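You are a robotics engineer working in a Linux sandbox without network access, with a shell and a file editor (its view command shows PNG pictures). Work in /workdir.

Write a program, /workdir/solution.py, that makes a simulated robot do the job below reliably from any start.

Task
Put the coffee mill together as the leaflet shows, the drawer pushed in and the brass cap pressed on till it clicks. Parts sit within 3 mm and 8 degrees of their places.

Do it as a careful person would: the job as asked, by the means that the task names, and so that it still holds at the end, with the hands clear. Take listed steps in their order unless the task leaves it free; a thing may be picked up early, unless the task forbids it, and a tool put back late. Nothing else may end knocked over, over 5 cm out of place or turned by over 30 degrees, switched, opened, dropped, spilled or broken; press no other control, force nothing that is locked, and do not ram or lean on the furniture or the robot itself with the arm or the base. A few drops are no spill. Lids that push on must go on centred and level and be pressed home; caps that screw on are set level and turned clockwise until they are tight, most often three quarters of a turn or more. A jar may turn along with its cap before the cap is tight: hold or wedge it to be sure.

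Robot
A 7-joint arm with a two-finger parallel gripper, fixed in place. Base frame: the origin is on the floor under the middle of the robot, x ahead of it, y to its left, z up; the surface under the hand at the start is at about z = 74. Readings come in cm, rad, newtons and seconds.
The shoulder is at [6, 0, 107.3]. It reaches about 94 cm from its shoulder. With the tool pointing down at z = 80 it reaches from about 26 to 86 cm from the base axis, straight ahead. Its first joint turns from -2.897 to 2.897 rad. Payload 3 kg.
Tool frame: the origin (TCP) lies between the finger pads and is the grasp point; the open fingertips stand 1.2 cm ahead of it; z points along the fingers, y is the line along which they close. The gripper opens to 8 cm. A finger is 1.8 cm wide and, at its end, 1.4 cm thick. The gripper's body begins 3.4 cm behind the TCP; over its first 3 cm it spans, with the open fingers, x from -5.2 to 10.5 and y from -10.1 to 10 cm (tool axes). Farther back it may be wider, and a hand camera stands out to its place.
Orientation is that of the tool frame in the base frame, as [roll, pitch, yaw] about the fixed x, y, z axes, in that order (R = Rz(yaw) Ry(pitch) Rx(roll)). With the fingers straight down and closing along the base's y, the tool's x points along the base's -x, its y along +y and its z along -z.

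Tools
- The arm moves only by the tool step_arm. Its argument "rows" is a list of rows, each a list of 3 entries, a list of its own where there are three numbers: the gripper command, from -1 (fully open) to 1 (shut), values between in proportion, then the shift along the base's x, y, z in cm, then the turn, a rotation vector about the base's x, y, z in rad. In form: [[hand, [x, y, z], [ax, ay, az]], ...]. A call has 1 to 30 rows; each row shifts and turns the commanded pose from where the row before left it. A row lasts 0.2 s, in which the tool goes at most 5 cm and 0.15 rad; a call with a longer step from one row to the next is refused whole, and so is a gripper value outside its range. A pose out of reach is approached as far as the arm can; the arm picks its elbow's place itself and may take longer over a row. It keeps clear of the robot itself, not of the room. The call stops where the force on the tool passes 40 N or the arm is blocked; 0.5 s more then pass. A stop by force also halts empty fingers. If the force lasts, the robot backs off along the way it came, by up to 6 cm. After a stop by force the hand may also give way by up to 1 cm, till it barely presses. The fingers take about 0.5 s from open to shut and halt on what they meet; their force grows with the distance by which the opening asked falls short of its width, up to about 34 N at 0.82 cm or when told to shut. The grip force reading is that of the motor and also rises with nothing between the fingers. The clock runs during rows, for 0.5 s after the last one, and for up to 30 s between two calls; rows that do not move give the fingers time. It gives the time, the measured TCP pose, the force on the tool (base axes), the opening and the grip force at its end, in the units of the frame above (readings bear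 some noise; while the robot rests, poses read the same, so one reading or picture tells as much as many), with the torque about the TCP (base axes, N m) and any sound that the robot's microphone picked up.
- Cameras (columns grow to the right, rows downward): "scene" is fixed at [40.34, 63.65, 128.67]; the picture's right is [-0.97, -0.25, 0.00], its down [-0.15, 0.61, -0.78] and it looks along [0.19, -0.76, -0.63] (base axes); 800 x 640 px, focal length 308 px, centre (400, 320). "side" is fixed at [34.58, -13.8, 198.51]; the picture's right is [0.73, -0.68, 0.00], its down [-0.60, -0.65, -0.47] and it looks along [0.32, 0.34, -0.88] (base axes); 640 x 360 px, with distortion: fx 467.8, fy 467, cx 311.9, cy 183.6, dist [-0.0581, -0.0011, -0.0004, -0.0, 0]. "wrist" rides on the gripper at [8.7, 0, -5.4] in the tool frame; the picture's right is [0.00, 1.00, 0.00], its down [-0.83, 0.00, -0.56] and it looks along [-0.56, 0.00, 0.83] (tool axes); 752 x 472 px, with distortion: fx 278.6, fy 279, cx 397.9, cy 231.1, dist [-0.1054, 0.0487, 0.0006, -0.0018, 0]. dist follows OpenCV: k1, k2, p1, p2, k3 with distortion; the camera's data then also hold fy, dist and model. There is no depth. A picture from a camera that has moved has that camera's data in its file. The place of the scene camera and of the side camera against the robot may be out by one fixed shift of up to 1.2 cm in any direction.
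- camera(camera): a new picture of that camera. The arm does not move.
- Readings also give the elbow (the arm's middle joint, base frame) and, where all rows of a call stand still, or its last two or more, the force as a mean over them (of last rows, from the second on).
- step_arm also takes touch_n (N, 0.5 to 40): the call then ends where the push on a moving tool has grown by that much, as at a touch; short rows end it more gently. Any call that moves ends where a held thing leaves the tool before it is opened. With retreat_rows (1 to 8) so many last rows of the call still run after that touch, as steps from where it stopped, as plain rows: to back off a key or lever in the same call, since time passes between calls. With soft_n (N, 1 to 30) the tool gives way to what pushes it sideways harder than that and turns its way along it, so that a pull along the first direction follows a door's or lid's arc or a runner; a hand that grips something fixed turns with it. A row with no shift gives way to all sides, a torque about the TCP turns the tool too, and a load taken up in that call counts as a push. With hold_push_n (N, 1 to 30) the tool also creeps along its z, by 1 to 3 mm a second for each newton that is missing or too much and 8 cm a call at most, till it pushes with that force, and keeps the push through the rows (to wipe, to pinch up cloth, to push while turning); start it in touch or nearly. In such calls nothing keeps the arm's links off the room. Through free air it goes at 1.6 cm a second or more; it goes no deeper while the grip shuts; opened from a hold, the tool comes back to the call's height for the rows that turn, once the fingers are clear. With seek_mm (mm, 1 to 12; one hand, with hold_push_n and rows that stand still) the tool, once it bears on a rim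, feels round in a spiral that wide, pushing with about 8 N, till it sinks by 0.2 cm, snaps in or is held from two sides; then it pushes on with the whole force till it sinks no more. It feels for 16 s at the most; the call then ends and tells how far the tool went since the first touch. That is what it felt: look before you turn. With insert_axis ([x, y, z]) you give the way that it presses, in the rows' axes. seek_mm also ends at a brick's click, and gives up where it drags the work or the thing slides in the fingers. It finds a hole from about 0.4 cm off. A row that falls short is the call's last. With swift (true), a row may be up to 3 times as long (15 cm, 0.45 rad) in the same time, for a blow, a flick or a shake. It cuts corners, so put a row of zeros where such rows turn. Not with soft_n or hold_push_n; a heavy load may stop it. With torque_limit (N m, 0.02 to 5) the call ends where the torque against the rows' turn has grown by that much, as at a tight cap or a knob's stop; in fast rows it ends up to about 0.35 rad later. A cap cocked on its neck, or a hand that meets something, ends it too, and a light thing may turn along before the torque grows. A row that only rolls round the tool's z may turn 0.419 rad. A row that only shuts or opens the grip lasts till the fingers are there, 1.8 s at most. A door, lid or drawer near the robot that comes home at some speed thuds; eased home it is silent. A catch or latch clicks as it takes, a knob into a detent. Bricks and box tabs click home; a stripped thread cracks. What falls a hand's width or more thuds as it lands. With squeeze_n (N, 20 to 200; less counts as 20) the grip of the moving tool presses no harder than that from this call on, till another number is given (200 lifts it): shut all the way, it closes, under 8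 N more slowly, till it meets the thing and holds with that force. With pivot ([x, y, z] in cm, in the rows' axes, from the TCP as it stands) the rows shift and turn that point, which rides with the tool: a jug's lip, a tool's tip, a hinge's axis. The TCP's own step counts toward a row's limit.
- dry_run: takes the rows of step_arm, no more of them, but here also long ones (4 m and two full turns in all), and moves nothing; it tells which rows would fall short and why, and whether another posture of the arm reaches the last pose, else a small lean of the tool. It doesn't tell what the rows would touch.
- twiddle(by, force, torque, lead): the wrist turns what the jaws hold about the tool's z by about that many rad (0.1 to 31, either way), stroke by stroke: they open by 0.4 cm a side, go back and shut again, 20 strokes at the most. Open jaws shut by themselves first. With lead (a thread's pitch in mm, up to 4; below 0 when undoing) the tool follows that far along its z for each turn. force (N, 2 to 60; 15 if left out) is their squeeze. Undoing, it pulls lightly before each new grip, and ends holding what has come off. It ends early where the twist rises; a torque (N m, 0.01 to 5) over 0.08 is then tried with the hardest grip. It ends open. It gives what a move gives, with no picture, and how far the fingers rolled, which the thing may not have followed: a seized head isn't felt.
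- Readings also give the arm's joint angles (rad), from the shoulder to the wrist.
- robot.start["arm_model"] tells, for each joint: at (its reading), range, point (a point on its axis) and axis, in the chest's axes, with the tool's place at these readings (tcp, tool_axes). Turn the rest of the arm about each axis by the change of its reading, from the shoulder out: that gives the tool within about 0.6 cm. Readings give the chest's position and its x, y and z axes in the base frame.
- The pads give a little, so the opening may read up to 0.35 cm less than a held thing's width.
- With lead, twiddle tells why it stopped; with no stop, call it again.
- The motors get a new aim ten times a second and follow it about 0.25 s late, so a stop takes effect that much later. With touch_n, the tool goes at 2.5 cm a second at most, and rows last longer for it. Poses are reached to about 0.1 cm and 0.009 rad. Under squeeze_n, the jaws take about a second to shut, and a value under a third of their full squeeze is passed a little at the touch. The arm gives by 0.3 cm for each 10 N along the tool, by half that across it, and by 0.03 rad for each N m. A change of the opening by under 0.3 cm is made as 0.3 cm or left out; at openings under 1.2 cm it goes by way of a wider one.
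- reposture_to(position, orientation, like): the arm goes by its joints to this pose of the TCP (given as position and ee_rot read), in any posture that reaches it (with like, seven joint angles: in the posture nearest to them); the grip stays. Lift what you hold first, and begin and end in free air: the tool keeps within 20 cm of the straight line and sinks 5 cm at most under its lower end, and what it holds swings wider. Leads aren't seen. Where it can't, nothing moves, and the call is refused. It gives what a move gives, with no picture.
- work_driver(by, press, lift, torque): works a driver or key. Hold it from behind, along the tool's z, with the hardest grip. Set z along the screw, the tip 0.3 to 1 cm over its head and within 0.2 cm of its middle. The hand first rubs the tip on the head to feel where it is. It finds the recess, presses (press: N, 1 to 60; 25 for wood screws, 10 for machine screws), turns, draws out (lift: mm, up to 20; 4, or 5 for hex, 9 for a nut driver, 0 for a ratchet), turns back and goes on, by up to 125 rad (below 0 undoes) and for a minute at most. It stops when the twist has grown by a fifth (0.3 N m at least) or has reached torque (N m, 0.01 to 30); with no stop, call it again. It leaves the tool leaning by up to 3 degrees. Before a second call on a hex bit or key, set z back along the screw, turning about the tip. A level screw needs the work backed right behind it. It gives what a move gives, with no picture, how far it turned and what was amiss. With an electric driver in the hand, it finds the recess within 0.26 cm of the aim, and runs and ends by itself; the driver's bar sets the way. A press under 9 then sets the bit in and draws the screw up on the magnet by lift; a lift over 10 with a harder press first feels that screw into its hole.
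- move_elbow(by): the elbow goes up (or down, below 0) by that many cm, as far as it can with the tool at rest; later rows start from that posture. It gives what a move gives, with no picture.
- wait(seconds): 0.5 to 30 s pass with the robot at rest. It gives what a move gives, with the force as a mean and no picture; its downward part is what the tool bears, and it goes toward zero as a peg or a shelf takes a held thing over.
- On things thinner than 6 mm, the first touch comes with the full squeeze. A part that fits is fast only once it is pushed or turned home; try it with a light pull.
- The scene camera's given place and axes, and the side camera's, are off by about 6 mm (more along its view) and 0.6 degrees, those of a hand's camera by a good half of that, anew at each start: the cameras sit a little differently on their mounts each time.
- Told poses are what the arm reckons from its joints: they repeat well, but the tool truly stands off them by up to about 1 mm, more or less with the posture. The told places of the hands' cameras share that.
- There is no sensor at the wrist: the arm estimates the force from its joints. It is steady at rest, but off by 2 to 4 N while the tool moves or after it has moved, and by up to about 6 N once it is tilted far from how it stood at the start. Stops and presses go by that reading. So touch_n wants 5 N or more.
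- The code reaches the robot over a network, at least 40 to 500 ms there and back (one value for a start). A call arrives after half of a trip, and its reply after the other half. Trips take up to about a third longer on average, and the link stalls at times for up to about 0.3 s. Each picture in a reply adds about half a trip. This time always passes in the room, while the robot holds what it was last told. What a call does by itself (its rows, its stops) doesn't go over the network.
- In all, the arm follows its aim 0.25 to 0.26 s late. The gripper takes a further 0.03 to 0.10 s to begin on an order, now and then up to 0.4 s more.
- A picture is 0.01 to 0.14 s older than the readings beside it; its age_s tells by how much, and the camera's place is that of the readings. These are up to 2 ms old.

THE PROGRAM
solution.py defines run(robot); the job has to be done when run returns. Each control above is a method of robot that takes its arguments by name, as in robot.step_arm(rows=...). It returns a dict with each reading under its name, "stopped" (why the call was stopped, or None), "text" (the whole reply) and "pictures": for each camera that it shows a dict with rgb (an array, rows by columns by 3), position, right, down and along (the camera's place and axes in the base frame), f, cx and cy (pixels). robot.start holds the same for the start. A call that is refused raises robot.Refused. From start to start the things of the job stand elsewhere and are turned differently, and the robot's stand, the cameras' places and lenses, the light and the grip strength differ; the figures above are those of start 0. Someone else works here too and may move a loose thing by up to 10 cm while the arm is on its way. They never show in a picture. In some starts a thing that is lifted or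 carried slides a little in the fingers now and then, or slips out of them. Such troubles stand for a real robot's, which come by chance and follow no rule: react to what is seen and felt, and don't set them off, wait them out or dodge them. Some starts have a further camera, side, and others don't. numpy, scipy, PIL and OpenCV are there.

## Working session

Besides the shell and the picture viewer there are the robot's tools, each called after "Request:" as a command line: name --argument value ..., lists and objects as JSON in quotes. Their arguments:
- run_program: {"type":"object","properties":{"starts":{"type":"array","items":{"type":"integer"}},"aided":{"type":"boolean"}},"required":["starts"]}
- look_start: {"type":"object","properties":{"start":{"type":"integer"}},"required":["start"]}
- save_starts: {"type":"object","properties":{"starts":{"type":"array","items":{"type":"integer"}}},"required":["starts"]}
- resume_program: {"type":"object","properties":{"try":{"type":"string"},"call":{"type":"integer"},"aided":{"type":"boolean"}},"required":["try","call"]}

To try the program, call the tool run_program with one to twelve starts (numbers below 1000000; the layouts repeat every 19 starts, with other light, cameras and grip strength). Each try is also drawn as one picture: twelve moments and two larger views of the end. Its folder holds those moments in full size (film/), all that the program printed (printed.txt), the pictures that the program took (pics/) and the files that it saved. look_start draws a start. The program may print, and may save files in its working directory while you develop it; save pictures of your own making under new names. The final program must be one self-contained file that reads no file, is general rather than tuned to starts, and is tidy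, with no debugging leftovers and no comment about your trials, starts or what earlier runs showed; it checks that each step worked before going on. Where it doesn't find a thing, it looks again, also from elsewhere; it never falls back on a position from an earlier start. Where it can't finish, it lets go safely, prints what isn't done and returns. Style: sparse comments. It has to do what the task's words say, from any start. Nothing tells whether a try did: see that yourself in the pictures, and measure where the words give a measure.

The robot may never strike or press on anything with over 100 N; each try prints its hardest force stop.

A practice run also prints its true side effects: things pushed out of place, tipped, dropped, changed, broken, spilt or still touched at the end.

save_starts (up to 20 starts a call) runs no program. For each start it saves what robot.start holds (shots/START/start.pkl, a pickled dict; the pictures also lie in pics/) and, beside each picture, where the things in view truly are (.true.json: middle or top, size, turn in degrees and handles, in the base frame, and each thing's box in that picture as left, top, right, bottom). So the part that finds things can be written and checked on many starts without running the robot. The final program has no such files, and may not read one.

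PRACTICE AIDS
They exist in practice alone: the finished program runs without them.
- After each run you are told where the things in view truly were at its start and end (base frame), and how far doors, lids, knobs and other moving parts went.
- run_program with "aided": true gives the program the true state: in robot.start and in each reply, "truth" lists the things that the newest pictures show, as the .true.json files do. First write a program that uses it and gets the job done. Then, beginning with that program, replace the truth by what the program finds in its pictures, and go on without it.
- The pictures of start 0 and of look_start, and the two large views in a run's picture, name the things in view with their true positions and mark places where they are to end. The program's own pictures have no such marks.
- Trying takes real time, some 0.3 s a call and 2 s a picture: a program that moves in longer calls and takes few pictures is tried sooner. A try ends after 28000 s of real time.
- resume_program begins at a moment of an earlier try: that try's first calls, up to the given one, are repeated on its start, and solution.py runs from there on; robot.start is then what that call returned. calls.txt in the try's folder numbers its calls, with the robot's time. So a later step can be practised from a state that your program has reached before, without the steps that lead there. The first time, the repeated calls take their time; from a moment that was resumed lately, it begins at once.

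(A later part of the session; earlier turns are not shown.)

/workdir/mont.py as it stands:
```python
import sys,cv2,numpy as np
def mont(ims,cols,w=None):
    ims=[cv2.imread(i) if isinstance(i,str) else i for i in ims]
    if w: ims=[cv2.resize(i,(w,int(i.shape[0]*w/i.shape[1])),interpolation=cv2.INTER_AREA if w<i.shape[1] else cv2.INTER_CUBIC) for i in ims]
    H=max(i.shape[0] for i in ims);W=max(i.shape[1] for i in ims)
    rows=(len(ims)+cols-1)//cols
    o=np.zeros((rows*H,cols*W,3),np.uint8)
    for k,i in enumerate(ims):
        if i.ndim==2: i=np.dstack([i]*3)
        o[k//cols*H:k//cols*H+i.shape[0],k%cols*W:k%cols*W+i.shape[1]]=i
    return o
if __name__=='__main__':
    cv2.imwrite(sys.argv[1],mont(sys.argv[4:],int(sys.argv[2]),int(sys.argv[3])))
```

Request:
run_program --starts '[3012,4000,4001,4002,4003,4004,4005,4006,4007,4008]'

```text
start 3012: the program ran to its end; ended at 622 s after 309 calls; force stops 0; side effects: none; picture: runs/058_start3012/film.png
truly, at the start (base frame, cm): mill drawer middle [56.1, 21.0, 76.0], turned -116.0 degrees; ring burr middle [70.0, 3.6, 75.3], turned -57.0 degrees; burr shaft middle [54.0, 9.3, 79.5], turned -118.0 degrees; brass hopper middle [60.0, -27.9, 76.3], turned 154.0 degrees; copper cover middle [49.9, -38.3, 75.0], turned 22.0 degrees; black collar middle [70.7, -22.6, 74.6], turned 123.0 degrees; crank middle [45.2, -6.2, 75.5], turned 146.0 degrees; brass cap middle [72.1, -15.9, 74.9], turned -136.0 degrees
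truly, at the end (base frame, cm): mill drawer middle [59.5, -9.0, 77.0], turned -90.0 degrees; ring burr middle [61.5, -8.9, 81.4], turned -60.0 degrees; burr shaft middle [61.5, -9.0, 85.6], turned -150.0 degrees; brass hopper middle [61.5, -8.9, 83.9], turned 153.0 degrees; copper cover middle [61.5, -9.0, 86.6], turned 24.0 degrees; black collar middle [61.5, -9.0, 88.3], turned 133.0 degrees; crank middle [61.5, -12.6, 90.2], turned -90.0 degrees; brass cap middle [61.5, -9.1, 91.0], turned -137.0 degrees; leaflet middle [91.7, -21.1, 87.3], turned -98.0 degrees
The drawer is in place.
The ring burr is in place.
The burr shaft is in place.
The hopper is in place.
The cover is in place.
The collar is in place.
The crank is in place.
The cap is in place.
The coffee mill is put together.

start 4000: the program ran to its end; ended at 752 s after 365 calls; force stops 0; side effects: none; picture: runs/058_start4000/film.png
truly, at the start (base frame, cm): mill drawer middle [56.1, 21.0, 76.0], turned -116.0 degrees; ring burr middle [70.0, 3.5, 75.3], turned -57.0 degrees; burr shaft middle [54.1, 9.3, 79.5], turned -118.0 degrees; brass hopper middle [60.0, -27.9, 76.3], turned 154.0 degrees; copper cover middle [49.9, -38.3, 75.0], turned 22.0 degrees; black collar middle [70.7, -22.6, 74.6], turned 123.0 degrees; crank middle [45.2, -6.2, 75.5], turned 146.0 degrees; brass cap middle [72.1, -15.9, 74.9], turned -136.0 degrees
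truly, at the end (base frame, cm): mill drawer middle [59.5, -9.0, 77.0], turned -90.0 degrees; ring burr middle [61.5, -9.0, 81.4], turned -54.0 degrees; brass hopper middle [61.5, -8.9, 83.9], turned 155.0 degrees; copper cover middle [61.5, -9.0, 86.6], turned 23.0 degrees; black collar middle [61.5, -9.0, 88.3], turned 129.0 degrees; crank middle [61.6, -12.6, 90.2], turned -89.0 degrees; brass cap middle [61.5, -9.0, 91.0], turned -139.0 degrees; leaflet middle [91.7, -21.1, 87.3], turned -98.0 degrees
The crank slipped out of the fingers.
The drawer is in place.
The ring burr is in place.
The burr shaft is in place.
The hopper is in place.
The cover is in place.
The collar is in place.
The crank is in place.
The cap is in place.
The coffee mill is put together.

start 4001: the program ran to its end; ended at 579 s after 327 calls; force stops 0; side effects: none; picture: runs/058_start4001/film.png
truly, at the start (base frame, cm): mill drawer middle [37.3, 47.0, 76.0], turned 155.0 degrees; ring burr middle [50.1, 14.6, 75.3], turned 1.0 degrees; burr shaft middle [60.4, 42.1, 79.5], turned -81.0 degrees; brass hopper middle [58.6, 16.5, 76.3], turned -127.0 degrees; copper cover middle [70.6, 14.8, 75.0], turned -61.0 degrees; black collar middle [44.9, 18.6, 74.6], turned 179.0 degrees; crank middle [71.1, 24.7, 75.5], turned 128.0 degrees; brass cap middle [67.4, 2.0, 74.9], turned -180.0 degrees
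truly, at the end (base frame, cm): mill drawer middle [54.5, 30.9, 77.0], turned -90.0 degrees; ring burr middle [56.4, 31.0, 81.4], turned 0.0 degrees; burr shaft middle [56.5, 31.0, 85.6], turned -89.0 degrees; brass hopper middle [56.5, 31.0, 83.9], turned -116.0 degrees; copper cover middle [56.5, 31.0, 86.6], turned -66.0 degrees; black collar middle [56.5, 31.0, 88.3], turned 170.0 degrees; crank middle [56.5, 27.4, 90.2], turned -89.0 degrees; brass cap middle [56.5, 31.0, 91.0], turned -177.0 degrees; leaflet middle [88.7, 32.5, 87.3], turned -91.0 degrees
The drawer is in place.
The ring burr is in place.
The burr shaft is in place.
The hopper is in place.
The cover is in place.
The collar is in place.
The crank is in place.
The cap is in place.
The coffee mill is put together.

start 4002: the program ran to its end; ended at 536 s after 309 calls; force stops 0; side effects: none; picture: runs/058_start4002/film.png
truly, at the start (base frame, cm): mill drawer middle [57.1, 46.1, 76.0], turned -87.0 degrees; ring burr middle [33.9, 26.1, 75.3], turned -114.0 degrees; burr shaft middle [70.7, 13.6, 79.5], turned -73.0 degrees; brass hopper middle [48.8, -17.2, 76.3], turned -38.0 degrees; copper cover middle [62.6, -4.4, 75.0], turned 21.0 degrees; black collar middle [52.8, 25.8, 74.6], turned -125.0 degrees; crank middle [68.1, 5.7, 75.5], turned 42.0 degrees; brass cap middle [55.9, -5.7, 74.9], turned -23.0 degrees
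truly, at the end (base frame, cm): mill drawer middle [54.5, 11.0, 77.0], turned -90.0 degrees; ring burr middle [56.5, 11.0, 81.4], turned -115.0 degrees; burr shaft middle [56.5, 11.0, 85.6], turned -90.0 degrees; brass hopper middle [56.4, 11.0, 83.9], turned -38.0 degrees; copper cover middle [56.5, 11.0, 86.6], turned 12.0 degrees; black collar middle [56.5, 11.0, 88.3], turned -127.0 degrees; crank middle [56.5, 7.4, 90.2], turned -90.0 degrees; brass cap middle [56.5, 10.9, 91.0], turned -21.0 degrees; leaflet middle [85.5, 14.2, 87.3], turned -90.0 degrees
The drawer is in place.
The ring burr is in place.
The burr shaft is in place.
The hopper is in place.
The cover is in place.
The collar is in place.
The crank is in place.
The cap is in place.
The coffee mill is put together.

start 4003: the program ran to its end; ended at 644 s after 344 calls; force stops 0; side effects: none; picture: runs/058_start4003/film.png
truly, at the start (base frame, cm): mill drawer middle [67.7, 8.3, 76.0], turned -154.0 degrees; ring burr middle [54.5, -1.9, 75.3], turned -84.0 degrees; burr shaft middle [62.8, -7.2, 79.5], turned -116.0 degrees; brass hopper middle [77.3, -45.9, 76.3], turned 106.0 degrees; copper cover middle [41.1, -18.3, 75.0], turned 109.0 degrees; black collar middle [73.1, -32.3, 74.6], turned -54.0 degrees; crank middle [58.6, -33.9, 75.5], turned 12.0 degrees; brass cap middle [41.1, -48.7, 74.9], turned -85.0 degrees
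truly, at the end (base frame, cm): mill drawer middle [59.5, -19.0, 77.0], turned -90.0 degrees; ring burr middle [61.5, -19.0, 81.4], turned -78.0 degrees; burr shaft middle [61.6, -19.0, 85.6], turned -150.0 degrees; brass hopper middle [61.6, -19.0, 83.9], turned 111.0 degrees; copper cover middle [61.6, -19.1, 86.6], turned 100.0 degrees; black collar middle [61.6, -19.1, 88.3], turned -42.0 degrees; crank middle [61.6, -22.6, 90.2], turned -90.0 degrees; brass cap middle [61.6, -19.1, 91.0], turned -83.0 degrees; leaflet middle [88.9, -12.2, 87.3], turned -88.0 degrees
The drawer slipped out of the fingers.
The drawer is in place.
The ring burr is in place.
The burr shaft is in place.
The hopper is in place.
The cover is in place.
The collar is in place.
The crank is in place.
The cap is in place.
The coffee mill is put together.

start 4004: the program ran to its end; ended at 723 s after 385 calls; force stops 0; side effects: none; picture: runs/058_start4004/film.png
truly, at the start (base frame, cm): mill drawer middle [35.6, 34.0, 76.0], turned -26.0 degrees; ring burr middle [51.3, 22.9, 75.3], turned -58.0 degrees; burr shaft middle [54.8, 29.0, 79.5], turned -63.0 degrees; brass hopper middle [66.4, 22.2, 76.3], turned -99.0 degrees; copper cover middle [40.7, 18.1, 75.0], turned -109.0 degrees; black collar middle [53.9, -13.8, 74.6], turned 154.0 degrees; crank middle [68.0, 11.6, 75.5], turned 66.0 degrees; brass cap middle [48.0, -0.4, 74.9], turned -55.0 degrees
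truly, at the end (base frame, cm): mill drawer middle [54.5, 11.1, 77.0], turned -90.0 degrees; ring burr middle [56.5, 11.0, 81.4], turned -65.0 degrees; burr shaft middle [56.5, 11.0, 85.6], turned -91.0 degrees; brass hopper middle [56.4, 10.9, 83.9], turned -100.0 degrees; copper cover middle [56.5, 11.0, 86.6], turned -104.0 degrees; black collar middle [56.6, 11.0, 88.3], turned 149.0 degrees; crank middle [56.5, 7.3, 90.2], turned -90.0 degrees; brass cap middle [56.5, 10.9, 91.0], turned -56.0 degrees; leaflet middle [85.8, 6.2, 87.3], turned -96.0 degrees
The cover slipped out of the fingers.
The drawer is in place.
The ring burr is in place.
The burr shaft is in place.
The hopper is in place.
The cover is in place.
The collar is in place.
The crank is in place.
The cap is in place.
The coffee mill is put together.

start 4005: the program ran to its end; ended at 872 s after 423 calls; force stops 0; side effects: none; picture: runs/058_start4005/film.png
truly, at the start (base frame, cm): mill drawer middle [52.7, 53.3, 76.0], turned 102.0 degrees; ring burr middle [72.9, 42.3, 75.3], turned 80.0 degrees; burr shaft middle [42.2, 42.2, 79.5], turned -57.0 degrees; brass hopper middle [83.6, 8.5, 76.3], turned -57.0 degrees; copper cover middle [53.3, 15.9, 75.0], turned 53.0 degrees; black collar middle [83.3, 22.1, 74.6], turned 23.0 degrees; crank middle [69.2, 30.0, 75.5], turned -60.0 degrees; brass cap middle [74.5, 21.3, 74.9], turned 8.0 degrees
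truly, at the end (base frame, cm): mill drawer middle [55.5, 35.7, 77.0], turned -45.0 degrees; ring burr middle [56.9, 37.2, 81.4], turned 93.0 degrees; burr shaft middle [56.9, 37.2, 85.6], turned -45.0 degrees; brass hopper middle [57.0, 37.2, 83.9], turned -68.0 degrees; copper cover middle [56.9, 37.2, 86.6], turned 52.0 degrees; black collar middle [56.9, 37.2, 88.3], turned 20.0 degrees; crank middle [59.4, 34.6, 90.2], turned -45.0 degrees; brass cap middle [56.9, 37.2, 91.0], turned 9.0 degrees; leaflet middle [84.8, 54.3, 87.3], turned -52.0 degrees
The drawer is in place.
The ring burr is in place.
The burr shaft is in place.
The hopper is in place.
The cover is in place.
The collar is in place.
The crank slipped out of the fingers.
The crank is in place.
The cap is in place.
The coffee mill is put together.

start 4006: the program ran to its end; ended at 603 s after 327 calls; force stops 0; side effects: none; picture: runs/058_start4006/film.png
truly, at the start (base frame, cm): mill drawer middle [45.8, 62.6, 76.0], turned 134.0 degrees; ring burr middle [40.4, 44.0, 75.3], turned 7.0 degrees; burr shaft middle [51.1, 49.1, 79.5], turned -68.0 degrees; brass hopper middle [71.0, 28.8, 76.3], turned -41.0 degrees; copper cover middle [78.9, 15.4, 75.0], turned -70.0 degrees; black collar middle [47.3, 24.6, 74.6], turned -60.0 degrees; crank middle [65.4, 18.6, 75.5], turned 74.0 degrees; brass cap middle [43.8, 29.8, 74.9], turned -99.0 degrees
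truly, at the end (base frame, cm): mill drawer middle [55.4, 35.8, 77.0], turned -45.0 degrees; ring burr middle [56.9, 37.1, 81.4], turned 15.0 degrees; burr shaft middle [57.0, 37.1, 85.6], turned -106.0 degrees; brass hopper middle [57.0, 37.2, 83.9], turned -25.0 degrees; copper cover middle [57.0, 37.1, 86.6], turned -54.0 degrees; black collar middle [57.0, 37.1, 88.3], turned -58.0 degrees; crank middle [59.6, 34.5, 90.2], turned -46.0 degrees; brass cap middle [57.1, 37.1, 91.0], turned -98.0 degrees; leaflet middle [83.1, 45.6, 87.3], turned -55.0 degrees
The drawer is in place.
The ring burr is in place.
The burr shaft is in place.
The hopper is in place.
The cover is in place.
The collar is in place.
The crank is in place.
The cap is in place.
The coffee mill is put together.

start 4007: the program ran to its end; ended at 640 s after 350 calls; force stops 0; side effects: none; picture: runs/058_start4007/film.png
truly, at the start (base frame, cm): mill drawer middle [45.4, 19.8, 76.0], turned -156.0 degrees; ring burr middle [44.0, -4.4, 75.3], turned 66.0 degrees; burr shaft middle [65.4, 7.7, 79.5], turned -89.0 degrees; brass hopper middle [71.4, -29.9, 76.3], turned -42.0 degrees; copper cover middle [50.7, 3.0, 75.0], turned 93.0 degrees; black collar middle [38.5, -16.1, 74.6], turned -141.0 degrees; crank middle [58.1, -22.5, 75.5], turned 134.0 degrees; brass cap middle [77.1, -12.6, 74.9], turned -128.0 degrees
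truly, at the end (base frame, cm): mill drawer middle [59.5, -9.0, 77.0], turned -90.0 degrees; ring burr middle [61.5, -9.0, 81.4], turned 60.0 degrees; brass hopper middle [61.4, -9.0, 83.9], turned -38.0 degrees; copper cover middle [61.5, -9.0, 86.6], turned 99.0 degrees; black collar middle [61.5, -9.0, 88.3], turned -143.0 degrees; crank middle [61.5, -12.6, 90.2], turned -90.0 degrees; brass cap middle [61.5, -9.0, 91.0], turned 173.0 degrees; leaflet middle [93.2, -0.5, 87.3], turned -97.0 degrees
The drawer is in place.
The ring burr is in place.
The burr shaft is in place.
The hopper is in place.
The cover is in place.
The collar is in place.
The crank is in place.
The cap is in place.
The coffee mill is put together.

start 4008: the program ran to its end; ended at 1352 s after 625 calls; force stops 0; side effects: none; picture: runs/058_start4008/film.png
truly, at the start (base frame, cm): mill drawer middle [9.2, 76.6, 76.0], turned -80.0 degrees; ring burr middle [-11.0, 75.6, 75.3], turned -1.0 degrees; burr shaft middle [3.8, 67.1, 79.5], turned -17.0 degrees; brass hopper middle [47.3, 59.0, 76.3], turned -109.0 degrees; copper cover middle [7.2, 52.8, 75.0], turned 142.0 degrees; black collar middle [26.6, 48.8, 74.6], turned -109.0 degrees; crank middle [23.2, 78.0, 75.5], turned -4.0 degrees; brass cap middle [9.9, 44.5, 74.9], turned -61.0 degrees
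truly, at the end (base frame, cm): mill drawer middle [19.0, 59.5, 77.0], turned 0.0 degrees; ring burr middle [19.0, 61.5, 81.4], turned 0.0 degrees; burr shaft middle [19.1, 61.5, 85.6], turned 0.0 degrees; brass hopper middle [19.0, 61.5, 83.9], turned -112.0 degrees; copper cover middle [19.1, 61.6, 86.6], turned 128.0 degrees; black collar middle [19.1, 61.6, 88.3], turned -106.0 degrees; crank middle [22.7, 61.5, 90.2], turned 0.0 degrees; brass cap middle [19.1, 61.5, 91.0], turned 66.0 degrees; leaflet middle [25.8, 95.2, 87.3], turned -9.0 degrees
The crank slipped out of the fingers.
Looking again, because the crank is caught.
The drawer is in place.
The ring burr is in place.
The burr shaft is in place.
The hopper slipped out of the fingers.
The hopper is in place.
The cover slipped out of the fingers.
The cover slipped out of the fingers.
The cover is in place.
The collar is in place.
The crank is in place.
The cap slipped out of the fingers.
The cap is in place.
The coffee mill is put together.
```

Request:
run_program --starts '[4009,4010,4011,4012,4013,4014,4015,4016,4017,4018]'

```text
start 4009: the program ran to its end; ended at 919 s after 489 calls; force stops 0; side effects: none; picture: runs/059_start4009/film.png
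truly, at the start (base frame, cm): mill drawer middle [40.7, 29.1, 76.0], turned 161.0 degrees; ring burr middle [66.8, 40.8, 75.3], turned 75.0 degrees; burr shaft middle [62.8, 45.7, 79.5], turned -38.0 degrees; brass hopper middle [85.6, 27.4, 76.3], turned -67.0 degrees; copper cover middle [61.4, 13.3, 75.0], turned 5.0 degrees; black collar middle [75.8, 19.5, 74.6], turned 61.0 degrees; crank middle [85.8, 1.8, 75.5], turned -67.0 degrees; brass cap middle [52.2, 19.8, 74.9], turned -28.0 degrees
truly, at the end (base frame, cm): mill drawer middle [59.0, 32.2, 77.0], turned -45.0 degrees; ring burr middle [60.5, 33.6, 81.4], turned 74.0 degrees; burr shaft middle [60.6, 33.6, 85.6], turned -45.0 degrees; brass hopper middle [60.5, 33.6, 83.9], turned -55.0 degrees; copper cover middle [60.6, 33.6, 86.6], turned 8.0 degrees; black collar middle [60.6, 33.6, 88.3], turned 86.0 degrees; crank middle [63.2, 31.0, 90.2], turned -45.0 degrees; brass cap middle [60.7, 33.5, 91.0], turned -87.0 degrees; leaflet middle [75.8, 57.5, 87.3], turned -34.0 degrees
The ring burr slipped out of the fingers.
The cap slipped out of the fingers.
The drawer is in place.
The ring burr is in place.
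The burr shaft is in place.
The hopper is in place.
The cover is in place.
The collar is in place.
The crank slipped out of the fingers.
The crank is in place.
The cap is in place.
The coffee mill is put together.

start 4010: the program ran to its end; ended at 687 s after 356 calls; force stops 0; side effects: none; picture: runs/059_start4010/film.png
truly, at the start (base frame, cm): mill drawer middle [39.1, 64.2, 76.0], turned -125.0 degrees; ring burr middle [30.6, 60.3, 75.3], turned 2.0 degrees; burr shaft middle [33.8, 54.9, 79.5], turned -62.0 degrees; brass hopper middle [34.5, 32.9, 76.3], turned 174.0 degrees; copper cover middle [51.7, 24.7, 75.0], turned -66.0 degrees; black collar middle [58.9, 51.3, 74.6], turned 50.0 degrees; crank middle [69.6, 23.1, 75.5], turned 175.0 degrees; brass cap middle [59.2, 44.0, 74.9], turned -69.0 degrees
truly, at the end (base frame, cm): mill drawer middle [44.9, 46.3, 77.0], turned -45.0 degrees; ring burr middle [46.3, 47.8, 81.4], turned 7.0 degrees; burr shaft middle [46.3, 47.8, 85.6], turned -105.0 degrees; brass hopper middle [46.3, 47.8, 83.9], turned 172.0 degrees; copper cover middle [46.3, 47.8, 86.6], turned -68.0 degrees; black collar middle [46.3, 47.8, 88.3], turned 46.0 degrees; crank middle [48.9, 45.2, 90.2], turned -45.0 degrees; brass cap middle [46.3, 47.7, 91.0], turned -66.0 degrees; leaflet middle [66.1, 74.9, 87.3], turned -51.0 degrees
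The drawer is in place.
The ring burr is in place.
The burr shaft is in place.
The hopper is in place.
The cover is in place.
The collar is in place.
The crank is in place.
The cap is in place.
The coffee mill is put together.

start 4011: the program ran to its end; ended at 544 s after 303 calls; force stops 0; side effects: none; picture: runs/059_start4011/film.png
truly, at the start (base frame, cm): mill drawer middle [64.5, 21.8, 76.0], turned 126.0 degrees; ring burr middle [57.5, -25.4, 75.3], turned -179.0 degrees; burr shaft middle [68.4, 7.5, 79.5], turned -124.0 degrees; brass hopper middle [56.9, 6.6, 76.3], turned 95.0 degrees; copper cover middle [50.1, -35.3, 75.0], turned -75.0 degrees; black collar middle [74.6, -17.9, 74.6], turned -47.0 degrees; crank middle [64.9, -28.8, 75.5], turned 108.0 degrees; brass cap middle [46.6, -8.1, 74.9], turned -79.0 degrees
truly, at the end (base frame, cm): mill drawer middle [59.5, -9.1, 77.0], turned -90.0 degrees; ring burr middle [61.4, -9.1, 81.4], turned -179.0 degrees; burr shaft middle [61.5, -9.1, 85.6], turned -149.0 degrees; brass hopper middle [61.5, -9.1, 83.9], turned 72.0 degrees; copper cover middle [61.5, -9.1, 86.6], turned -89.0 degrees; black collar middle [61.6, -9.1, 88.3], turned -56.0 degrees; crank middle [61.6, -12.7, 90.2], turned -88.0 degrees; brass cap middle [61.5, -9.1, 91.0], turned -78.0 degrees; leaflet middle [94.3, -18.1, 87.3], turned -91.0 degrees
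The drawer is in place.
The ring burr is in place.
The burr shaft is in place.
The hopper is in place.
The cover is in place.
The collar is in place.
The crank is in place.
The cap is in place.
The coffee mill is put together.

start 4012: the program ran to its end; ended at 672 s after 332 calls; force stops 0; side effects: none; picture: runs/059_start4012/film.png
truly, at the start (base frame, cm): mill drawer middle [54.9, 4.9, 76.0], turned -6.0 degrees; ring burr middle [45.4, -27.2, 75.3], turned 9.0 degrees; burr shaft middle [57.4, -11.0, 79.5], turned -65.0 degrees; brass hopper middle [38.5, -39.2, 76.3], turned 179.0 degrees; copper cover middle [71.7, -28.6, 75.0], turned -59.0 degrees; black collar middle [65.7, -39.6, 74.6], turned 2.0 degrees; crank middle [54.8, -58.5, 75.5], turned 47.0 degrees; brass cap middle [45.0, -40.0, 74.9], turned 100.0 degrees
truly, at the end (base frame, cm): mill drawer middle [59.5, -24.0, 77.0], turned -90.0 degrees; ring burr middle [61.5, -24.1, 81.4], turned 10.0 degrees; burr shaft middle [61.5, -24.2, 85.6], turned -89.0 degrees; brass hopper middle [61.5, -24.1, 83.9], turned 178.0 degrees; copper cover middle [61.5, -24.2, 86.6], turned -52.0 degrees; black collar middle [61.5, -24.2, 88.3], turned -1.0 degrees; crank middle [61.6, -27.8, 90.2], turned -89.0 degrees; brass cap middle [61.5, -24.3, 91.0], turned 98.0 degrees; leaflet middle [88.0, -21.7, 87.3], turned -90.0 degrees
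The drawer is in place.
The ring burr is in place.
The burr shaft is in place.
The hopper is in place.
The cover is in place.
The collar is in place.
The crank is in place.
The cap is in place.
The coffee mill is put together.

start 4013: the program ran to its end; ended at 812 s after 401 calls; force stops 0; side effects: none; picture: runs/059_start4013/film.png
truly, at the start (base frame, cm): mill drawer middle [53.5, 1.3, 76.0], turned -173.0 degrees; ring burr middle [68.6, -6.9, 75.3], turned -126.0 degrees; burr shaft middle [78.3, -4.3, 79.5], turned -103.0 degrees; brass hopper middle [77.4, -52.9, 76.3], turned 104.0 degrees; copper cover middle [52.7, -22.3, 75.0], turned 150.0 degrees; black collar middle [81.7, -13.7, 74.6], turned 10.0 degrees; crank middle [81.2, -21.5, 75.5], turned -79.0 degrees; brass cap middle [64.6, -28.5, 74.9], turned -38.0 degrees
truly, at the end (base frame, cm): mill drawer middle [69.5, -19.0, 77.0], turned -90.0 degrees; ring burr middle [71.5, -18.9, 81.4], turned -121.0 degrees; burr shaft middle [71.6, -19.0, 85.6], turned -89.0 degrees; brass hopper middle [71.6, -18.9, 83.9], turned 104.0 degrees; copper cover middle [71.6, -19.0, 86.6], turned 143.0 degrees; black collar middle [71.6, -19.0, 88.3], turned 56.0 degrees; crank middle [71.7, -22.7, 90.2], turned -89.0 degrees; brass cap middle [71.6, -19.1, 91.0], turned -28.0 degrees; leaflet middle [95.2, -13.3, 87.3], turned -91.0 degrees
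The drawer is in place.
The ring burr is in place.
The burr shaft is in place.
The hopper is in place.
The cover is in place.
The collar slipped out of the fingers.
The collar is in place.
The crank is in place.
The cap is in place.
The coffee mill is put together.

start 4014: the program ran to its end; ended at 617 s after 339 calls; force stops 0; side effects: none; picture: runs/059_start4014/film.png
truly, at the start (base frame, cm): mill drawer middle [38.5, 3.5, 76.0], turned 121.0 degrees; ring burr middle [45.7, -7.0, 75.3], turned 86.0 degrees; burr shaft middle [58.4, 10.2, 79.5], turned -114.0 degrees; brass hopper middle [74.7, 1.4, 76.3], turned 39.0 degrees; copper cover middle [44.9, -23.3, 75.0], turned 106.0 degrees; black collar middle [63.2, -29.7, 74.6], turned -160.0 degrees; crank middle [50.5, -43.2, 75.5], turned 135.0 degrees; brass cap middle [71.9, -20.6, 74.9], turned -34.0 degrees
truly, at the end (base frame, cm): mill drawer middle [59.5, -9.0, 77.0], turned -90.0 degrees; ring burr middle [61.5, -9.0, 81.4], turned 104.0 degrees; brass hopper middle [61.5, -9.1, 83.9], turned 49.0 degrees; copper cover middle [61.6, -9.1, 86.6], turned 113.0 degrees; black collar middle [61.6, -9.1, 88.3], turned -160.0 degrees; crank middle [61.6, -12.7, 90.2], turned -90.0 degrees; brass cap middle [61.6, -9.2, 91.0], turned -45.0 degrees; leaflet middle [92.8, -10.2, 87.3], turned -95.0 degrees
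The drawer is in place.
The ring burr is in place.
The burr shaft slipped out of the fingers.
The burr shaft is in place.
The hopper is in place.
The cover is in place.
The collar is in place.
The crank is in place.
The cap is in place.
The coffee mill is put together.

start 4015: the program ran to its end; ended at 617 s after 319 calls; force stops 0; side effects: none; picture: runs/059_start4015/film.png
truly, at the start (base frame, cm): mill drawer middle [61.0, -0.8, 76.0], turned -19.0 degrees; ring burr middle [43.5, -2.2, 75.3], turned 21.0 degrees; burr shaft middle [51.5, -6.6, 79.5], turned -97.0 degrees; brass hopper middle [55.3, -43.1, 76.3], turned 49.0 degrees; copper cover middle [42.0, -62.1, 75.0], turned -69.0 degrees; black collar middle [47.3, -33.3, 74.6], turned 139.0 degrees; crank middle [42.1, -13.6, 75.5], turned 154.0 degrees; brass cap middle [56.4, -10.8, 74.9], turned -128.0 degrees
truly, at the end (base frame, cm): mill drawer middle [54.5, -23.9, 77.0], turned -90.0 degrees; ring burr middle [56.5, -23.9, 81.4], turned 21.0 degrees; burr shaft middle [56.6, -24.0, 85.6], turned -89.0 degrees; brass hopper middle [56.5, -24.0, 83.9], turned 47.0 degrees; copper cover middle [56.6, -24.0, 86.6], turned -71.0 degrees; black collar middle [56.6, -24.0, 88.3], turned 140.0 degrees; crank middle [56.6, -27.6, 90.2], turned -89.0 degrees; brass cap middle [56.6, -24.0, 91.0], turned -127.0 degrees; leaflet middle [88.0, -26.0, 87.3], turned -85.0 degrees
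The drawer is in place.
The ring burr is in place.
The burr shaft is in place.
The hopper is in place.
The cover is in place.
The collar is in place.
The crank is in place.
The cap is in place.
The coffee mill is put together.

start 4016: the program ran to its end; ended at 609 s after 307 calls; force stops 0; side effects: none; picture: runs/059_start4016/film.png
truly, at the start (base frame, cm): mill drawer middle [74.4, 7.0, 76.0], turned 72.0 degrees; ring burr middle [79.0, -11.3, 75.3], turned -123.0 degrees; burr shaft middle [53.6, -1.5, 79.5], turned -107.0 degrees; brass hopper middle [55.8, -37.5, 76.3], turned 16.0 degrees; copper cover middle [39.4, -14.4, 75.0], turned -169.0 degrees; black collar middle [53.3, -51.8, 74.6], turned 171.0 degrees; crank middle [51.8, -26.7, 75.5], turned -155.0 degrees; brass cap middle [65.5, -39.2, 74.9], turned 117.0 degrees
truly, at the end (base frame, cm): mill drawer middle [59.5, -14.0, 77.0], turned -90.0 degrees; ring burr middle [61.5, -14.0, 81.4], turned -121.0 degrees; burr shaft middle [61.5, -14.1, 85.6], turned -149.0 degrees; brass hopper middle [61.5, -14.0, 83.9], turned 29.0 degrees; copper cover middle [61.5, -14.1, 86.6], turned -171.0 degrees; black collar middle [61.5, -14.1, 88.3], turned 172.0 degrees; crank middle [61.6, -17.7, 90.2], turned -89.0 degrees; brass cap middle [61.5, -14.2, 91.0], turned 117.0 degrees; leaflet middle [94.8, -16.6, 87.3], turned -87.0 degrees
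The drawer is in place.
The ring burr is in place.
The burr shaft is in place.
The hopper is in place.
The cover is in place.
The collar is in place.
The crank is in place.
The cap is in place.
The coffee mill is put together.

start 4017: the program ran to its end; ended at 1009 s after 427 calls; force stops 0; side effects: none; picture: runs/059_start4017/film.png
truly, at the start (base frame, cm): mill drawer middle [25.7, 63.8, 76.0], turned 133.0 degrees; ring burr middle [24.4, 74.7, 75.3], turned 20.0 degrees; burr shaft middle [44.5, 59.4, 79.5], turned -80.0 degrees; brass hopper middle [59.3, 38.4, 76.3], turned 48.0 degrees; copper cover middle [28.3, 36.2, 75.0], turned 146.0 degrees; black collar middle [60.4, 47.4, 74.6], turned -85.0 degrees; crank middle [75.6, 36.4, 75.5], turned -60.0 degrees; brass cap middle [55.9, 56.3, 74.9], turned -50.0 degrees
truly, at the end (base frame, cm): mill drawer middle [45.0, 46.3, 77.0], turned -45.0 degrees; ring burr middle [46.3, 47.7, 81.4], turned 21.0 degrees; burr shaft middle [46.3, 47.7, 85.6], turned -106.0 degrees; brass hopper middle [46.4, 47.7, 83.9], turned 49.0 degrees; copper cover middle [46.4, 47.7, 86.6], turned 150.0 degrees; black collar middle [46.4, 47.7, 88.3], turned -78.0 degrees; crank middle [48.9, 45.1, 90.2], turned -45.0 degrees; brass cap middle [46.4, 47.7, 91.0], turned -52.0 degrees; leaflet middle [63.8, 68.0, 87.3], turned -42.0 degrees
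The drawer is in place.
The ring burr is in place.
The burr shaft is in place.
The hopper is in place.
The cover is in place.
The collar is in place.
The crank slipped out of the fingers.
The crank is in place.
The cap is in place.
The coffee mill is put together.

start 4018: the program ran to its end; ended at 764 s after 348 calls; force stops 0; side effects: none; picture: runs/059_start4018/film.png
truly, at the start (base frame, cm): mill drawer middle [30.2, 46.4, 76.0], turned -161.0 degrees; ring burr middle [41.4, 69.5, 75.3], turned -19.0 degrees; burr shaft middle [52.5, 54.2, 79.5], turned -76.0 degrees; brass hopper middle [72.0, 36.4, 76.3], turned -129.0 degrees; copper cover middle [69.5, 24.5, 75.0], turned 165.0 degrees; black collar middle [73.0, 12.2, 74.6], turned 23.0 degrees; crank middle [72.8, 2.0, 75.5], turned 157.0 degrees; brass cap middle [78.3, 39.9, 74.9], turned 118.0 degrees
truly, at the end (base frame, cm): mill drawer middle [55.6, 35.7, 77.0], turned -45.0 degrees; ring burr middle [56.9, 37.2, 81.4], turned -16.0 degrees; burr shaft middle [56.9, 37.2, 85.6], turned -105.0 degrees; brass hopper middle [56.9, 37.1, 83.9], turned -139.0 degrees; copper cover middle [56.9, 37.2, 86.6], turned 157.0 degrees; black collar middle [57.0, 37.2, 88.3], turned 21.0 degrees; crank middle [59.5, 34.6, 90.2], turned -45.0 degrees; brass cap middle [57.0, 37.2, 91.0], turned 83.0 degrees; leaflet middle [75.6, 64.8, 87.3], turned -43.0 degrees
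The drawer is in place.
The ring burr is in place.
The burr shaft is in place.
The hopper is in place.
The cover is in place.
The collar is in place.
The crank is in place.
The cap is in place.
The coffee mill is put together.
```

```bash
cd /workdir; grep -c reposture runs/058_*/calls.txt | tr '\n' ' '; cat mlab.py; python mlab.py 058_start4008 24 150 6 260
```

```text
runs/058_start3012/calls.txt:1 runs/058_start4000/calls.txt:2 runs/058_start4001/calls.txt:1 runs/058_start4002/calls.txt:2 runs/058_start4003/calls.txt:1 runs/058_start4004/calls.txt:1 runs/058_start4005/calls.txt:1 runs/058_start4006/calls.txt:1 runs/058_start4007/calls.txt:1 runs/058_start4008/calls.txt:1 import sys,glob,cv2,json,numpy as np
from mont import mont
d=glob.glob('runs/'+sys.argv[1])[0];a,b=int(sys.argv[2]),int(sys.argv[3])
calls=[l.split() for l in open(d+'/calls.txt') if 'camera' in l]
P=sorted(glob.glob(d+'/pics/*_wrist.png'))[1:]
ims=[]
for c,p in zip(calls,P):
    if a<=int(c[0])<=b:
        im=cv2.imread(p);j=json.load(open(p[:-3]+'json'))
        cv2.putText(im,f"{c[0]} t={c[1]} {j['position']}",(5,30),0,.9,(255,0,0),2);ims.append(im)
cv2.imwrite('v/a.png',mont(ims,int(sys.argv[4]) if len(sys.argv)>4 else 4,int(sys.argv[5]) if len(sys.argv)>5 else 480))
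```

View /workdir/v/a.png

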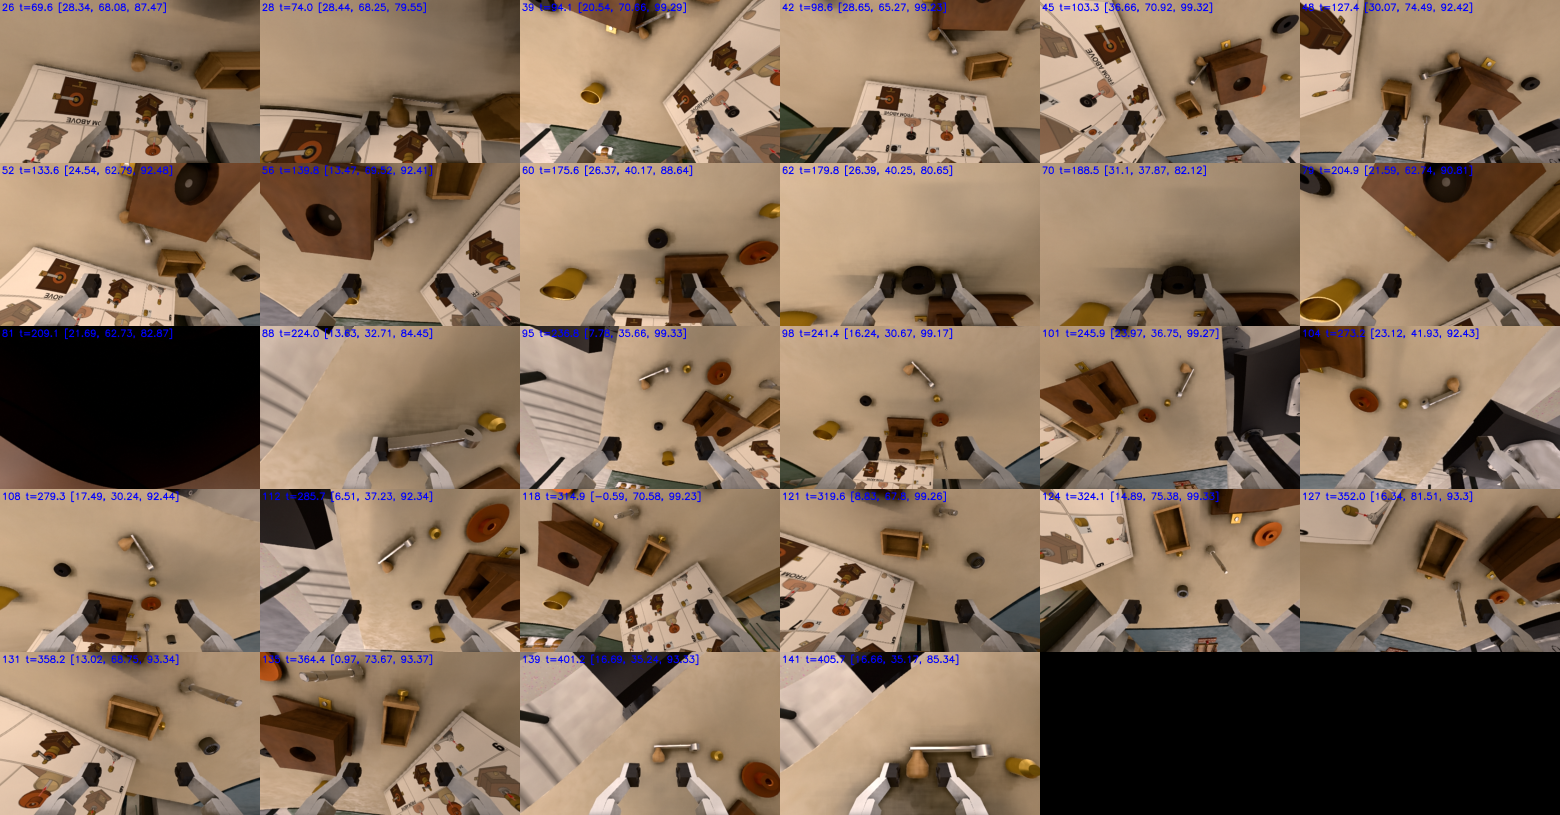

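```bash
cd /workdir; ls runs/059_start4012 runs/059_start4012/film | head -40; ls runs/059_start4012/pics | tail -5; ls shots/3/pics; cat shots/3/pics/*scene.true.json | head -c 1500; echo; cat lib.py | sed -n 1,66p; sed -n 20,60p off.py
```

```text
runs/059_start4012:
calls.txt
film
film.png
pics
printed.txt
solution.py

runs/059_start4012/film:
00_0s.png
01_28s.png
02_84s.png
03_110s.png
04_139s.png
05_180s.png
06_224s.png
07_286s.png
08_355s.png
09_439s.png
10_544s.png
11_672s.png
360_wrist.png
369_wrist.json
369_wrist.png
373_wrist.json
373_wrist.png
000_scene.json
000_scene.png
000_scene.true.json
000_side.json
000_side.png
000_side.true.json
000_wrist.json
000_wrist.png
000_wrist.true.json
{"time_s": 0.0, "things": [{"name": "mill drawer", "centre": [54.9, 4.9, 76.0], "size": [6.0, 11.2, 4.1], "yaw": -6.0, "tilt": 0, "foot_top_z": [74.0, 78.1], "box": [187, 320, 232, 351]}, {"name": "ring burr", "centre": [45.4, -27.2, 75.3], "size": [4.0, 4.0, 2.6], "yaw": 9.0, "tilt": 0, "foot_top_z": [74.0, 76.6], "box": [289, 380, 307, 399]}, {"name": "burr shaft", "centre": [57.4, -11.0, 79.5], "size": [2.5, 2.5, 11.0], "yaw": -65.0, "tilt": 0, "foot_top_z": [74.0, 85.0], "box": [256, 317, 273, 348]}, {"name": "brass hopper", "centre": [38.5, -39.2, 76.3], "size": [6.0, 6.0, 4.6], "yaw": 179.0, "tilt": 0, "foot_top_z": [74.0, 78.6], "box": [316, 407, 344, 439]}, {"name": "copper cover", "centre": [71.7, -28.6, 75.0], "size": [5.9, 5.9, 2.1], "yaw": -59.0, "tilt": 0, "foot_top_z": [74.0, 76.1], "box": [338, 314, 354, 329]}, {"name": "black collar", "centre": [65.7, -39.6, 74.6], "size": [3.2, 3.2, 1.2], "yaw": 2.0, "tilt": 0, "foot_top_z": [74.0, 75.2], "box": [367, 337, 378, 348]}, {"name": "crank", "centre": [54.8, -58.5, 75.5], "size": [8.8, 2.2, 3.0], "yaw": 47.0, "tilt":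 0, "foot_top_z": [74.0, 77.0], "box": [418, 371, 442, 404]}, {"name": "brass cap", "centre": [45.0, -40.0, 74.9], "size": [1.8, 1.8, 1.8], "yaw": 100.0, "tilt": 0, "foot_top_z": [74.0, 75.8], "box": [342, 399, 350, 409]}]}
import glob,pickle,sys,os
_src=''.join(open(f).read() for f in sorted(glob.glob('/workdir/src/*.py')))
exec(compile(_src,'SRC','exec'))
open('/tmp/SRC.py','w').write(_src)
from mont import mont
def note(*a): pass
np.set_printoptions(precision=3,suppress=True,linewidth=170)
def load(run):
    log=pickle.load(open(f'/workdir/runs/{run}/log.pkl','rb'))
    for n,k,r,w in log:
        for p in r.get('pictures',{}).values(): p['rgb']=cv2.imdecode(p['rgb'],1)
    return log
def views_of(log,mount=np.eye(4)):
    out=[];last=None
    for n,k,r,w in log:
        if 'position' in r: last=r
        if 'wrist' in r.get('pictures',{}):
            T=shift(*last['position']);T[:3,:3]=Rotation.from_euler('xyz',last['ee_rot']).as_matrix()
            C=camera_pose(r['pictures']['wrist'])
            if not out: tt=inv(C)@T
            v=View(r['pictures']['wrist'],mount,C@tt,last['opening']);v.truth=r.get('truth');v.opening=last['opening'];v.where=w;out.append(v)
    return out
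SH={'mill drawer':DRAWER,'ring burr':RING,'burr shaft':SHAFT,'brass hopper':HOPPER,'copper cover':COVER,'black collar':COLLAR,'crank':CRANK,'brass cap':CAP}
def truepose(t):
    c=t['centre'];z=t['foot_top_z'][0];y=np.radians(t['yaw'])
    if t['name']=='mill drawer': return shift(c[0],c[1],z)@turn(z=y+QUARTER)@shift(-3.2)
    if t['name']=='crank': return shift(c[0],c[1],z)@turn(z=y)@shift(-3.42)
    return shift(c[0],c[1],z)@turn(z=y)
def alltruth(log):
    d={}
    for n,k,r,w in log:
        for t in r.get('truth',[]) or []:
            if t['name'] in SH: d.setdefault(t['name'],t)
    return d
def draw(v,items,S=1,img=None,col=(0,255,0)):
    if img is None: img=cv2.resize(np.clip(v.image,0,255).astype(np.uint8)[...,::-1],None,fx=S,fy=S,interpolation=cv2.INTER_CUBIC)
    for sh,T in items:
        p,_=v.outline(sh,T,[],spacing=2.5/S)
        if len(p):
            for q in v.project(apply(T,p)): cv2.circle(img,(int((q[0]+.5)*S),int((q[1]+.5)*S)),0 if S==1 else 1,col,-1)
    return img
def survey(s):
    log=load(f'{"008" if s<10 else "009" if s<18 else "016"}_start{s}')
    _,M,mount=[k for n,k,r,w in log if n=='note'][0]
    return log,M,mount,views_of(log,mount)[1:],alltruth(log)
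import json
def shot(s):
    d={}
    for f in glob.glob(f'/workdir/shots/{s}/**/*.true.json',recursive=True):
        j=json.load(open(f))
        for t in (j if isinstance(j,list) else j.get('things',j)): d[t['name']]=t
    return pickle.load(open(f'/workdir/shots/{s}/start.pkl','rb')),d

PN={p.name:p for p in PARTS}
def events(run,recal=False):
    """(name, part, state, views so far, call number)"""
    log=load(run);st=[k for n,k,r,w in log if n=='note'];mount=st[0][2]['mount']
    if recal:
        Mx,c=fit(MILL,st[0][2]['mill'],views_of(log,mount)[2:11],(1,1,.02,0,0,.1,.4,.4,.4,.01,.01,.01),reach=.2);mount=mount@c;print(run,c[:3,3],rotvec(c),Mx[:3,3],np.degrees(heading(Mx[:,0])).round(2))
    V=views_of(log,mount);out=[];nv=0;i=-1
    for n,k,r,w in log:
        if n=='note': out.append((k[0],k[1],k[2],V[:nv],i))
        else:
            i+=1
            if 'wrist' in r.get('pictures',{}): V[nv].n=i;nv+=1
    return out
    for v in V: v.balance(sc.bare,[(MILL,mill)])
    leaflet=find_leaflet(mill,V)
    x, y, _ = np.moveaxis(apply(inv(leaflet), sc.area), -1, 0)
    sc.top = table_top(sc.area, V, [(MILL, mill), (LEAFLET, leaflet)]) & ((x < 1) | (abs(y) > 24))
    sc.bench=Bench(None,mill,leaflet,sc.area[2::6, ::6][sc.top[2::6, ::6]])
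    def look(c,op=8.0):
        v=view(c,op);v.balance(sc.bare,sc.bench.things());return v
    return sc,V,look,s
def show(sc,part,T,V):
    o=sc.bench.things(part)
    return '%s tilt %3.0f r%.2f a%.2f c%.2f x%.2f'%(apply(T,part.shape.middle).round(1),np.degrees(tilt(T)),sc.rating(part,T,V),agreement(part.shape,T,V,o),colouring(part.shape,T,V,o),exposure(part.shape,T,V,o)) if T is not None else 'none'
```

```bash
cd /workdir; sed -n 185,241p src/1_geometry.py; sed -n 60,100p dev.py; cat summ.py tr.sh
```

```text
    (block((-4.98, 5.58), (-5.58, 5.58), (5.22, 7.58)), "walnut", True),
    (block((-4.96, 5.16), (2.91, 5.16), (1.0, 5.4)), "walnut", False),
    (block((-4.96, 5.16), (-5.16, -2.91), (1.0, 5.4)), "walnut", False),
    (block((4.0, 5.17), (-5.0, 5.0), (0.8, 5.4)), "walnut", False),
    (block((-8.48, 6.36), (-6.36, 6.36), (0.02, 1.0), 0.17), "walnut", False),
    (block((-1.2, 1.2), (-8.6, 8.6), (0.0, 0.24)), "brass", False),
    bore(2.04, 7.58),
)
DRAWER = Shape(
    (block((-0.73, 0.0), (-2.97, 2.97), (0.04, 4.14), 0.08), "oak", False),
    (block((-0.3, 8.6), (-2.77, 2.77), (0.0, 3.8)), "oak", True),
    (block((-0.3, 8.15), (-2.32, 2.32), (3.6, 3.802)), "oak", True),
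    (lathe([(0.35, 0.5), (0.35, 1.83), (0.9, 1.83), (0.9, 2.4), (0.8, 2.5), (0, 2.5)],
           shift(z=2.23) @ turn(y=-QUARTER), 24), "brass", False),
)
RING = Shape(
    (lathe([(0, 0), (1.99, 0), (1.99, 2.62), (0, 2.62)]), "iron", True),
    bore(1.42, 2.62), bore(1.42, 0, UNDER),
)
SHAFT = Shape(
    (lathe([(0, 0), (1.22, 0), (1.22, 0.38), (0.55, 2.4), (0.4, 2.4), (0.4, 9.83), (0.3, 9.83),
            (0.3, 10.87), (0.18, 11.0), (0, 11.0)], sides=24), "steel", False),
)
HOPPER = Shape(
    (lathe([(2.06, 0), (2.47, 0), (2.47, 1.85), (2.79, 2.8), (2.96, 4.62), (2.75, 4.62), (2.06, 1.9),
            (2.06, 0)]), "brass", False),
    (lathe([(2.8, 4.618), (2.748, 4.618), (2.72, 4.52)]), "", True),
)
COVER = Shape(
    (lathe([(0, 0), (2.4, 0), (2.4, 0.56), (2.96, 0.56), (2.96, 0.99), (0, 0.99)]), "copper", False),
    (lathe([(1.2, 0.8), (1.2, 2.1), (0, 2.1)]), "copper", True),
    bore(0.56, 2.1), bore(0.56, 0, UNDER),
)
COLLAR = Shape(
    (lathe([(0, 0.03), (1.6, 0.03), (1.6, 1.21), (0, 1.21)]), "black", True),
    bore(0.56, 1.21), bore(0.56, -0.03, UNDER),
)
CRANK = Shape(
    (lathe([(0, 0), (1.0, 0), (1.0, 1.04), (0, 1.04)], sides=32), "steel", True),
    (block((0.5, 7.5), (-0.57, 0.57), (0.16, 0.4)), "steel", False),
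    (lathe([(0.39, 0.3), (1.07, 1.76), (1.09, 2.71), (0.91, 3.0), (0, 3.0)], shift(6.8), 32), "beech", False),
    bore(0.41, 1.04, turn(z=QUARTER), 6),
)
CAP = Shape(
    (lathe([(0, 0), (0.9, 0), (0.9, 1.41), (0.5, 1.82), (0, 1.82)], sides=32), "brass", True),
    bore(0.35, 0, UNDER),
)
LEAFLET = Shape(
    (hull(apply(shift(z=1.35) @ turn(y=-np.pi / 3), corners((0, 29.7), (-21, 21), (-0.2, 0)))), "paper", False),
    spacing=1.0,
)
FINGER = Shape(
    (block((-0.9, 0.9), (0.0, 1.5), (-0.7, 1.2)), "", True),
    (hull(np.r_[corners((-0.9, 0.9), (0.8, 1.7), [-0.5]), corners((-1.2, 1.2), (0.3, 2.8), [-3.8])]), "", True),
)
PALM = Shape((block((-1.2, 1.2), (-10.3, 10.3), (-10.0, -3.4)), "", True))

            return g
        setattr(cls, name, make(name, getattr(cls, name)))
_trace(Scout, 'find_mill', 'on_table', 'fallen', 'on_mill', 'find', 'locate', 'locate_mill', 'locate_shaft', 'inspect')
_trace(Bench, 'next_move')
_trace(Job, 'pick', 'follow', 'insert', 'put_down', 'engage_crank', 'press_cap', 'assemble', 'put_back', 'push_drawer')
def run(robot):
    global _rec
    _rec = _Rec(robot); t = _time.process_time()
    try:
        _run(_rec)
    except KeyboardInterrupt:
        print('cut')
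    except Exception:
        print(_tb.format_exc())
    finally:
        print('cpu %.0f' % (_time.process_time() - t))
        open('trace.txt', 'w').write('\n'.join(_lines) + '\n')
        _print(' | '.join(l[3:][:60].replace(' is in place.', '').replace(' slipped out of the fingers.', '!').replace('The ', '') for l in _lines if l.startswith('>> '))[-400:])
        _pickle.dump(_rec.log, open('log.pkl', 'wb'))
import sys,re,glob
for pat in sys.argv[1:]:
  for d in sorted(glob.glob(f'/workdir/runs/{pat}*'),key=lambda d:int(d.split('start')[-1])):
    out=[];n='';part=''
    for l in open(d+'/trace.txt'):
        m=re.match(r'#(\d+)-(\d+) (\w+)\((.*)',l)
        if m:
            prev=n
            a,b,n,rest=int(m[1]),int(m[2]),m[3],m[4]
            if n=='next_move' and 'RAISED' not in l:
                part=rest.split('-> (')[1].split(' [')[0].replace('burr ','').replace(' burr','');out.append('| '+(part if 'True)' in l[-8:] else '('+part+')'))
            if 'RAISED' in l: out.append(f'{n}!{l.split("RAISED ")[1].strip()}@{b}')
            elif n=='insert': out.append(f'i{b-a}:{rest.split(" ")[-1]}')
            elif n=='find': out.append(f'FIND({rest.split(" (")[0][:10]} {l.split()[-1]})@{a}')
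            elif n=='pick' and '-> False' in l: out.append(f'MISS@{b}')
            elif n=='engage_crank': out.append(f'e{b-a}:{rest.split(" ")[-1]}')
            elif n=='on_mill' and prev not in('on_table','on_mill','fallen'): out.append('r'+rest.split('-> (')[1].split()[0][1:])
            elif n=='press_cap': out.append('press')
            elif n=='follow' and float(l.split()[-1])>0.15: out.append(f'SLID{l.split()[-1]}@{b}')
    print(d.split('/')[-1],' '.join(out))
# tr.sh RUN a b
awk -v a=$2 -v b=$3 '{ if (match($0,/^#[0-9]+-[0-9]+/)) { split(substr($0,2,RLENGTH-1),x,"-"); n=x[2] } if (n>=a && n<=b) print substr($0,1,170) }' /workdir/runs/$1/trace.txt
```

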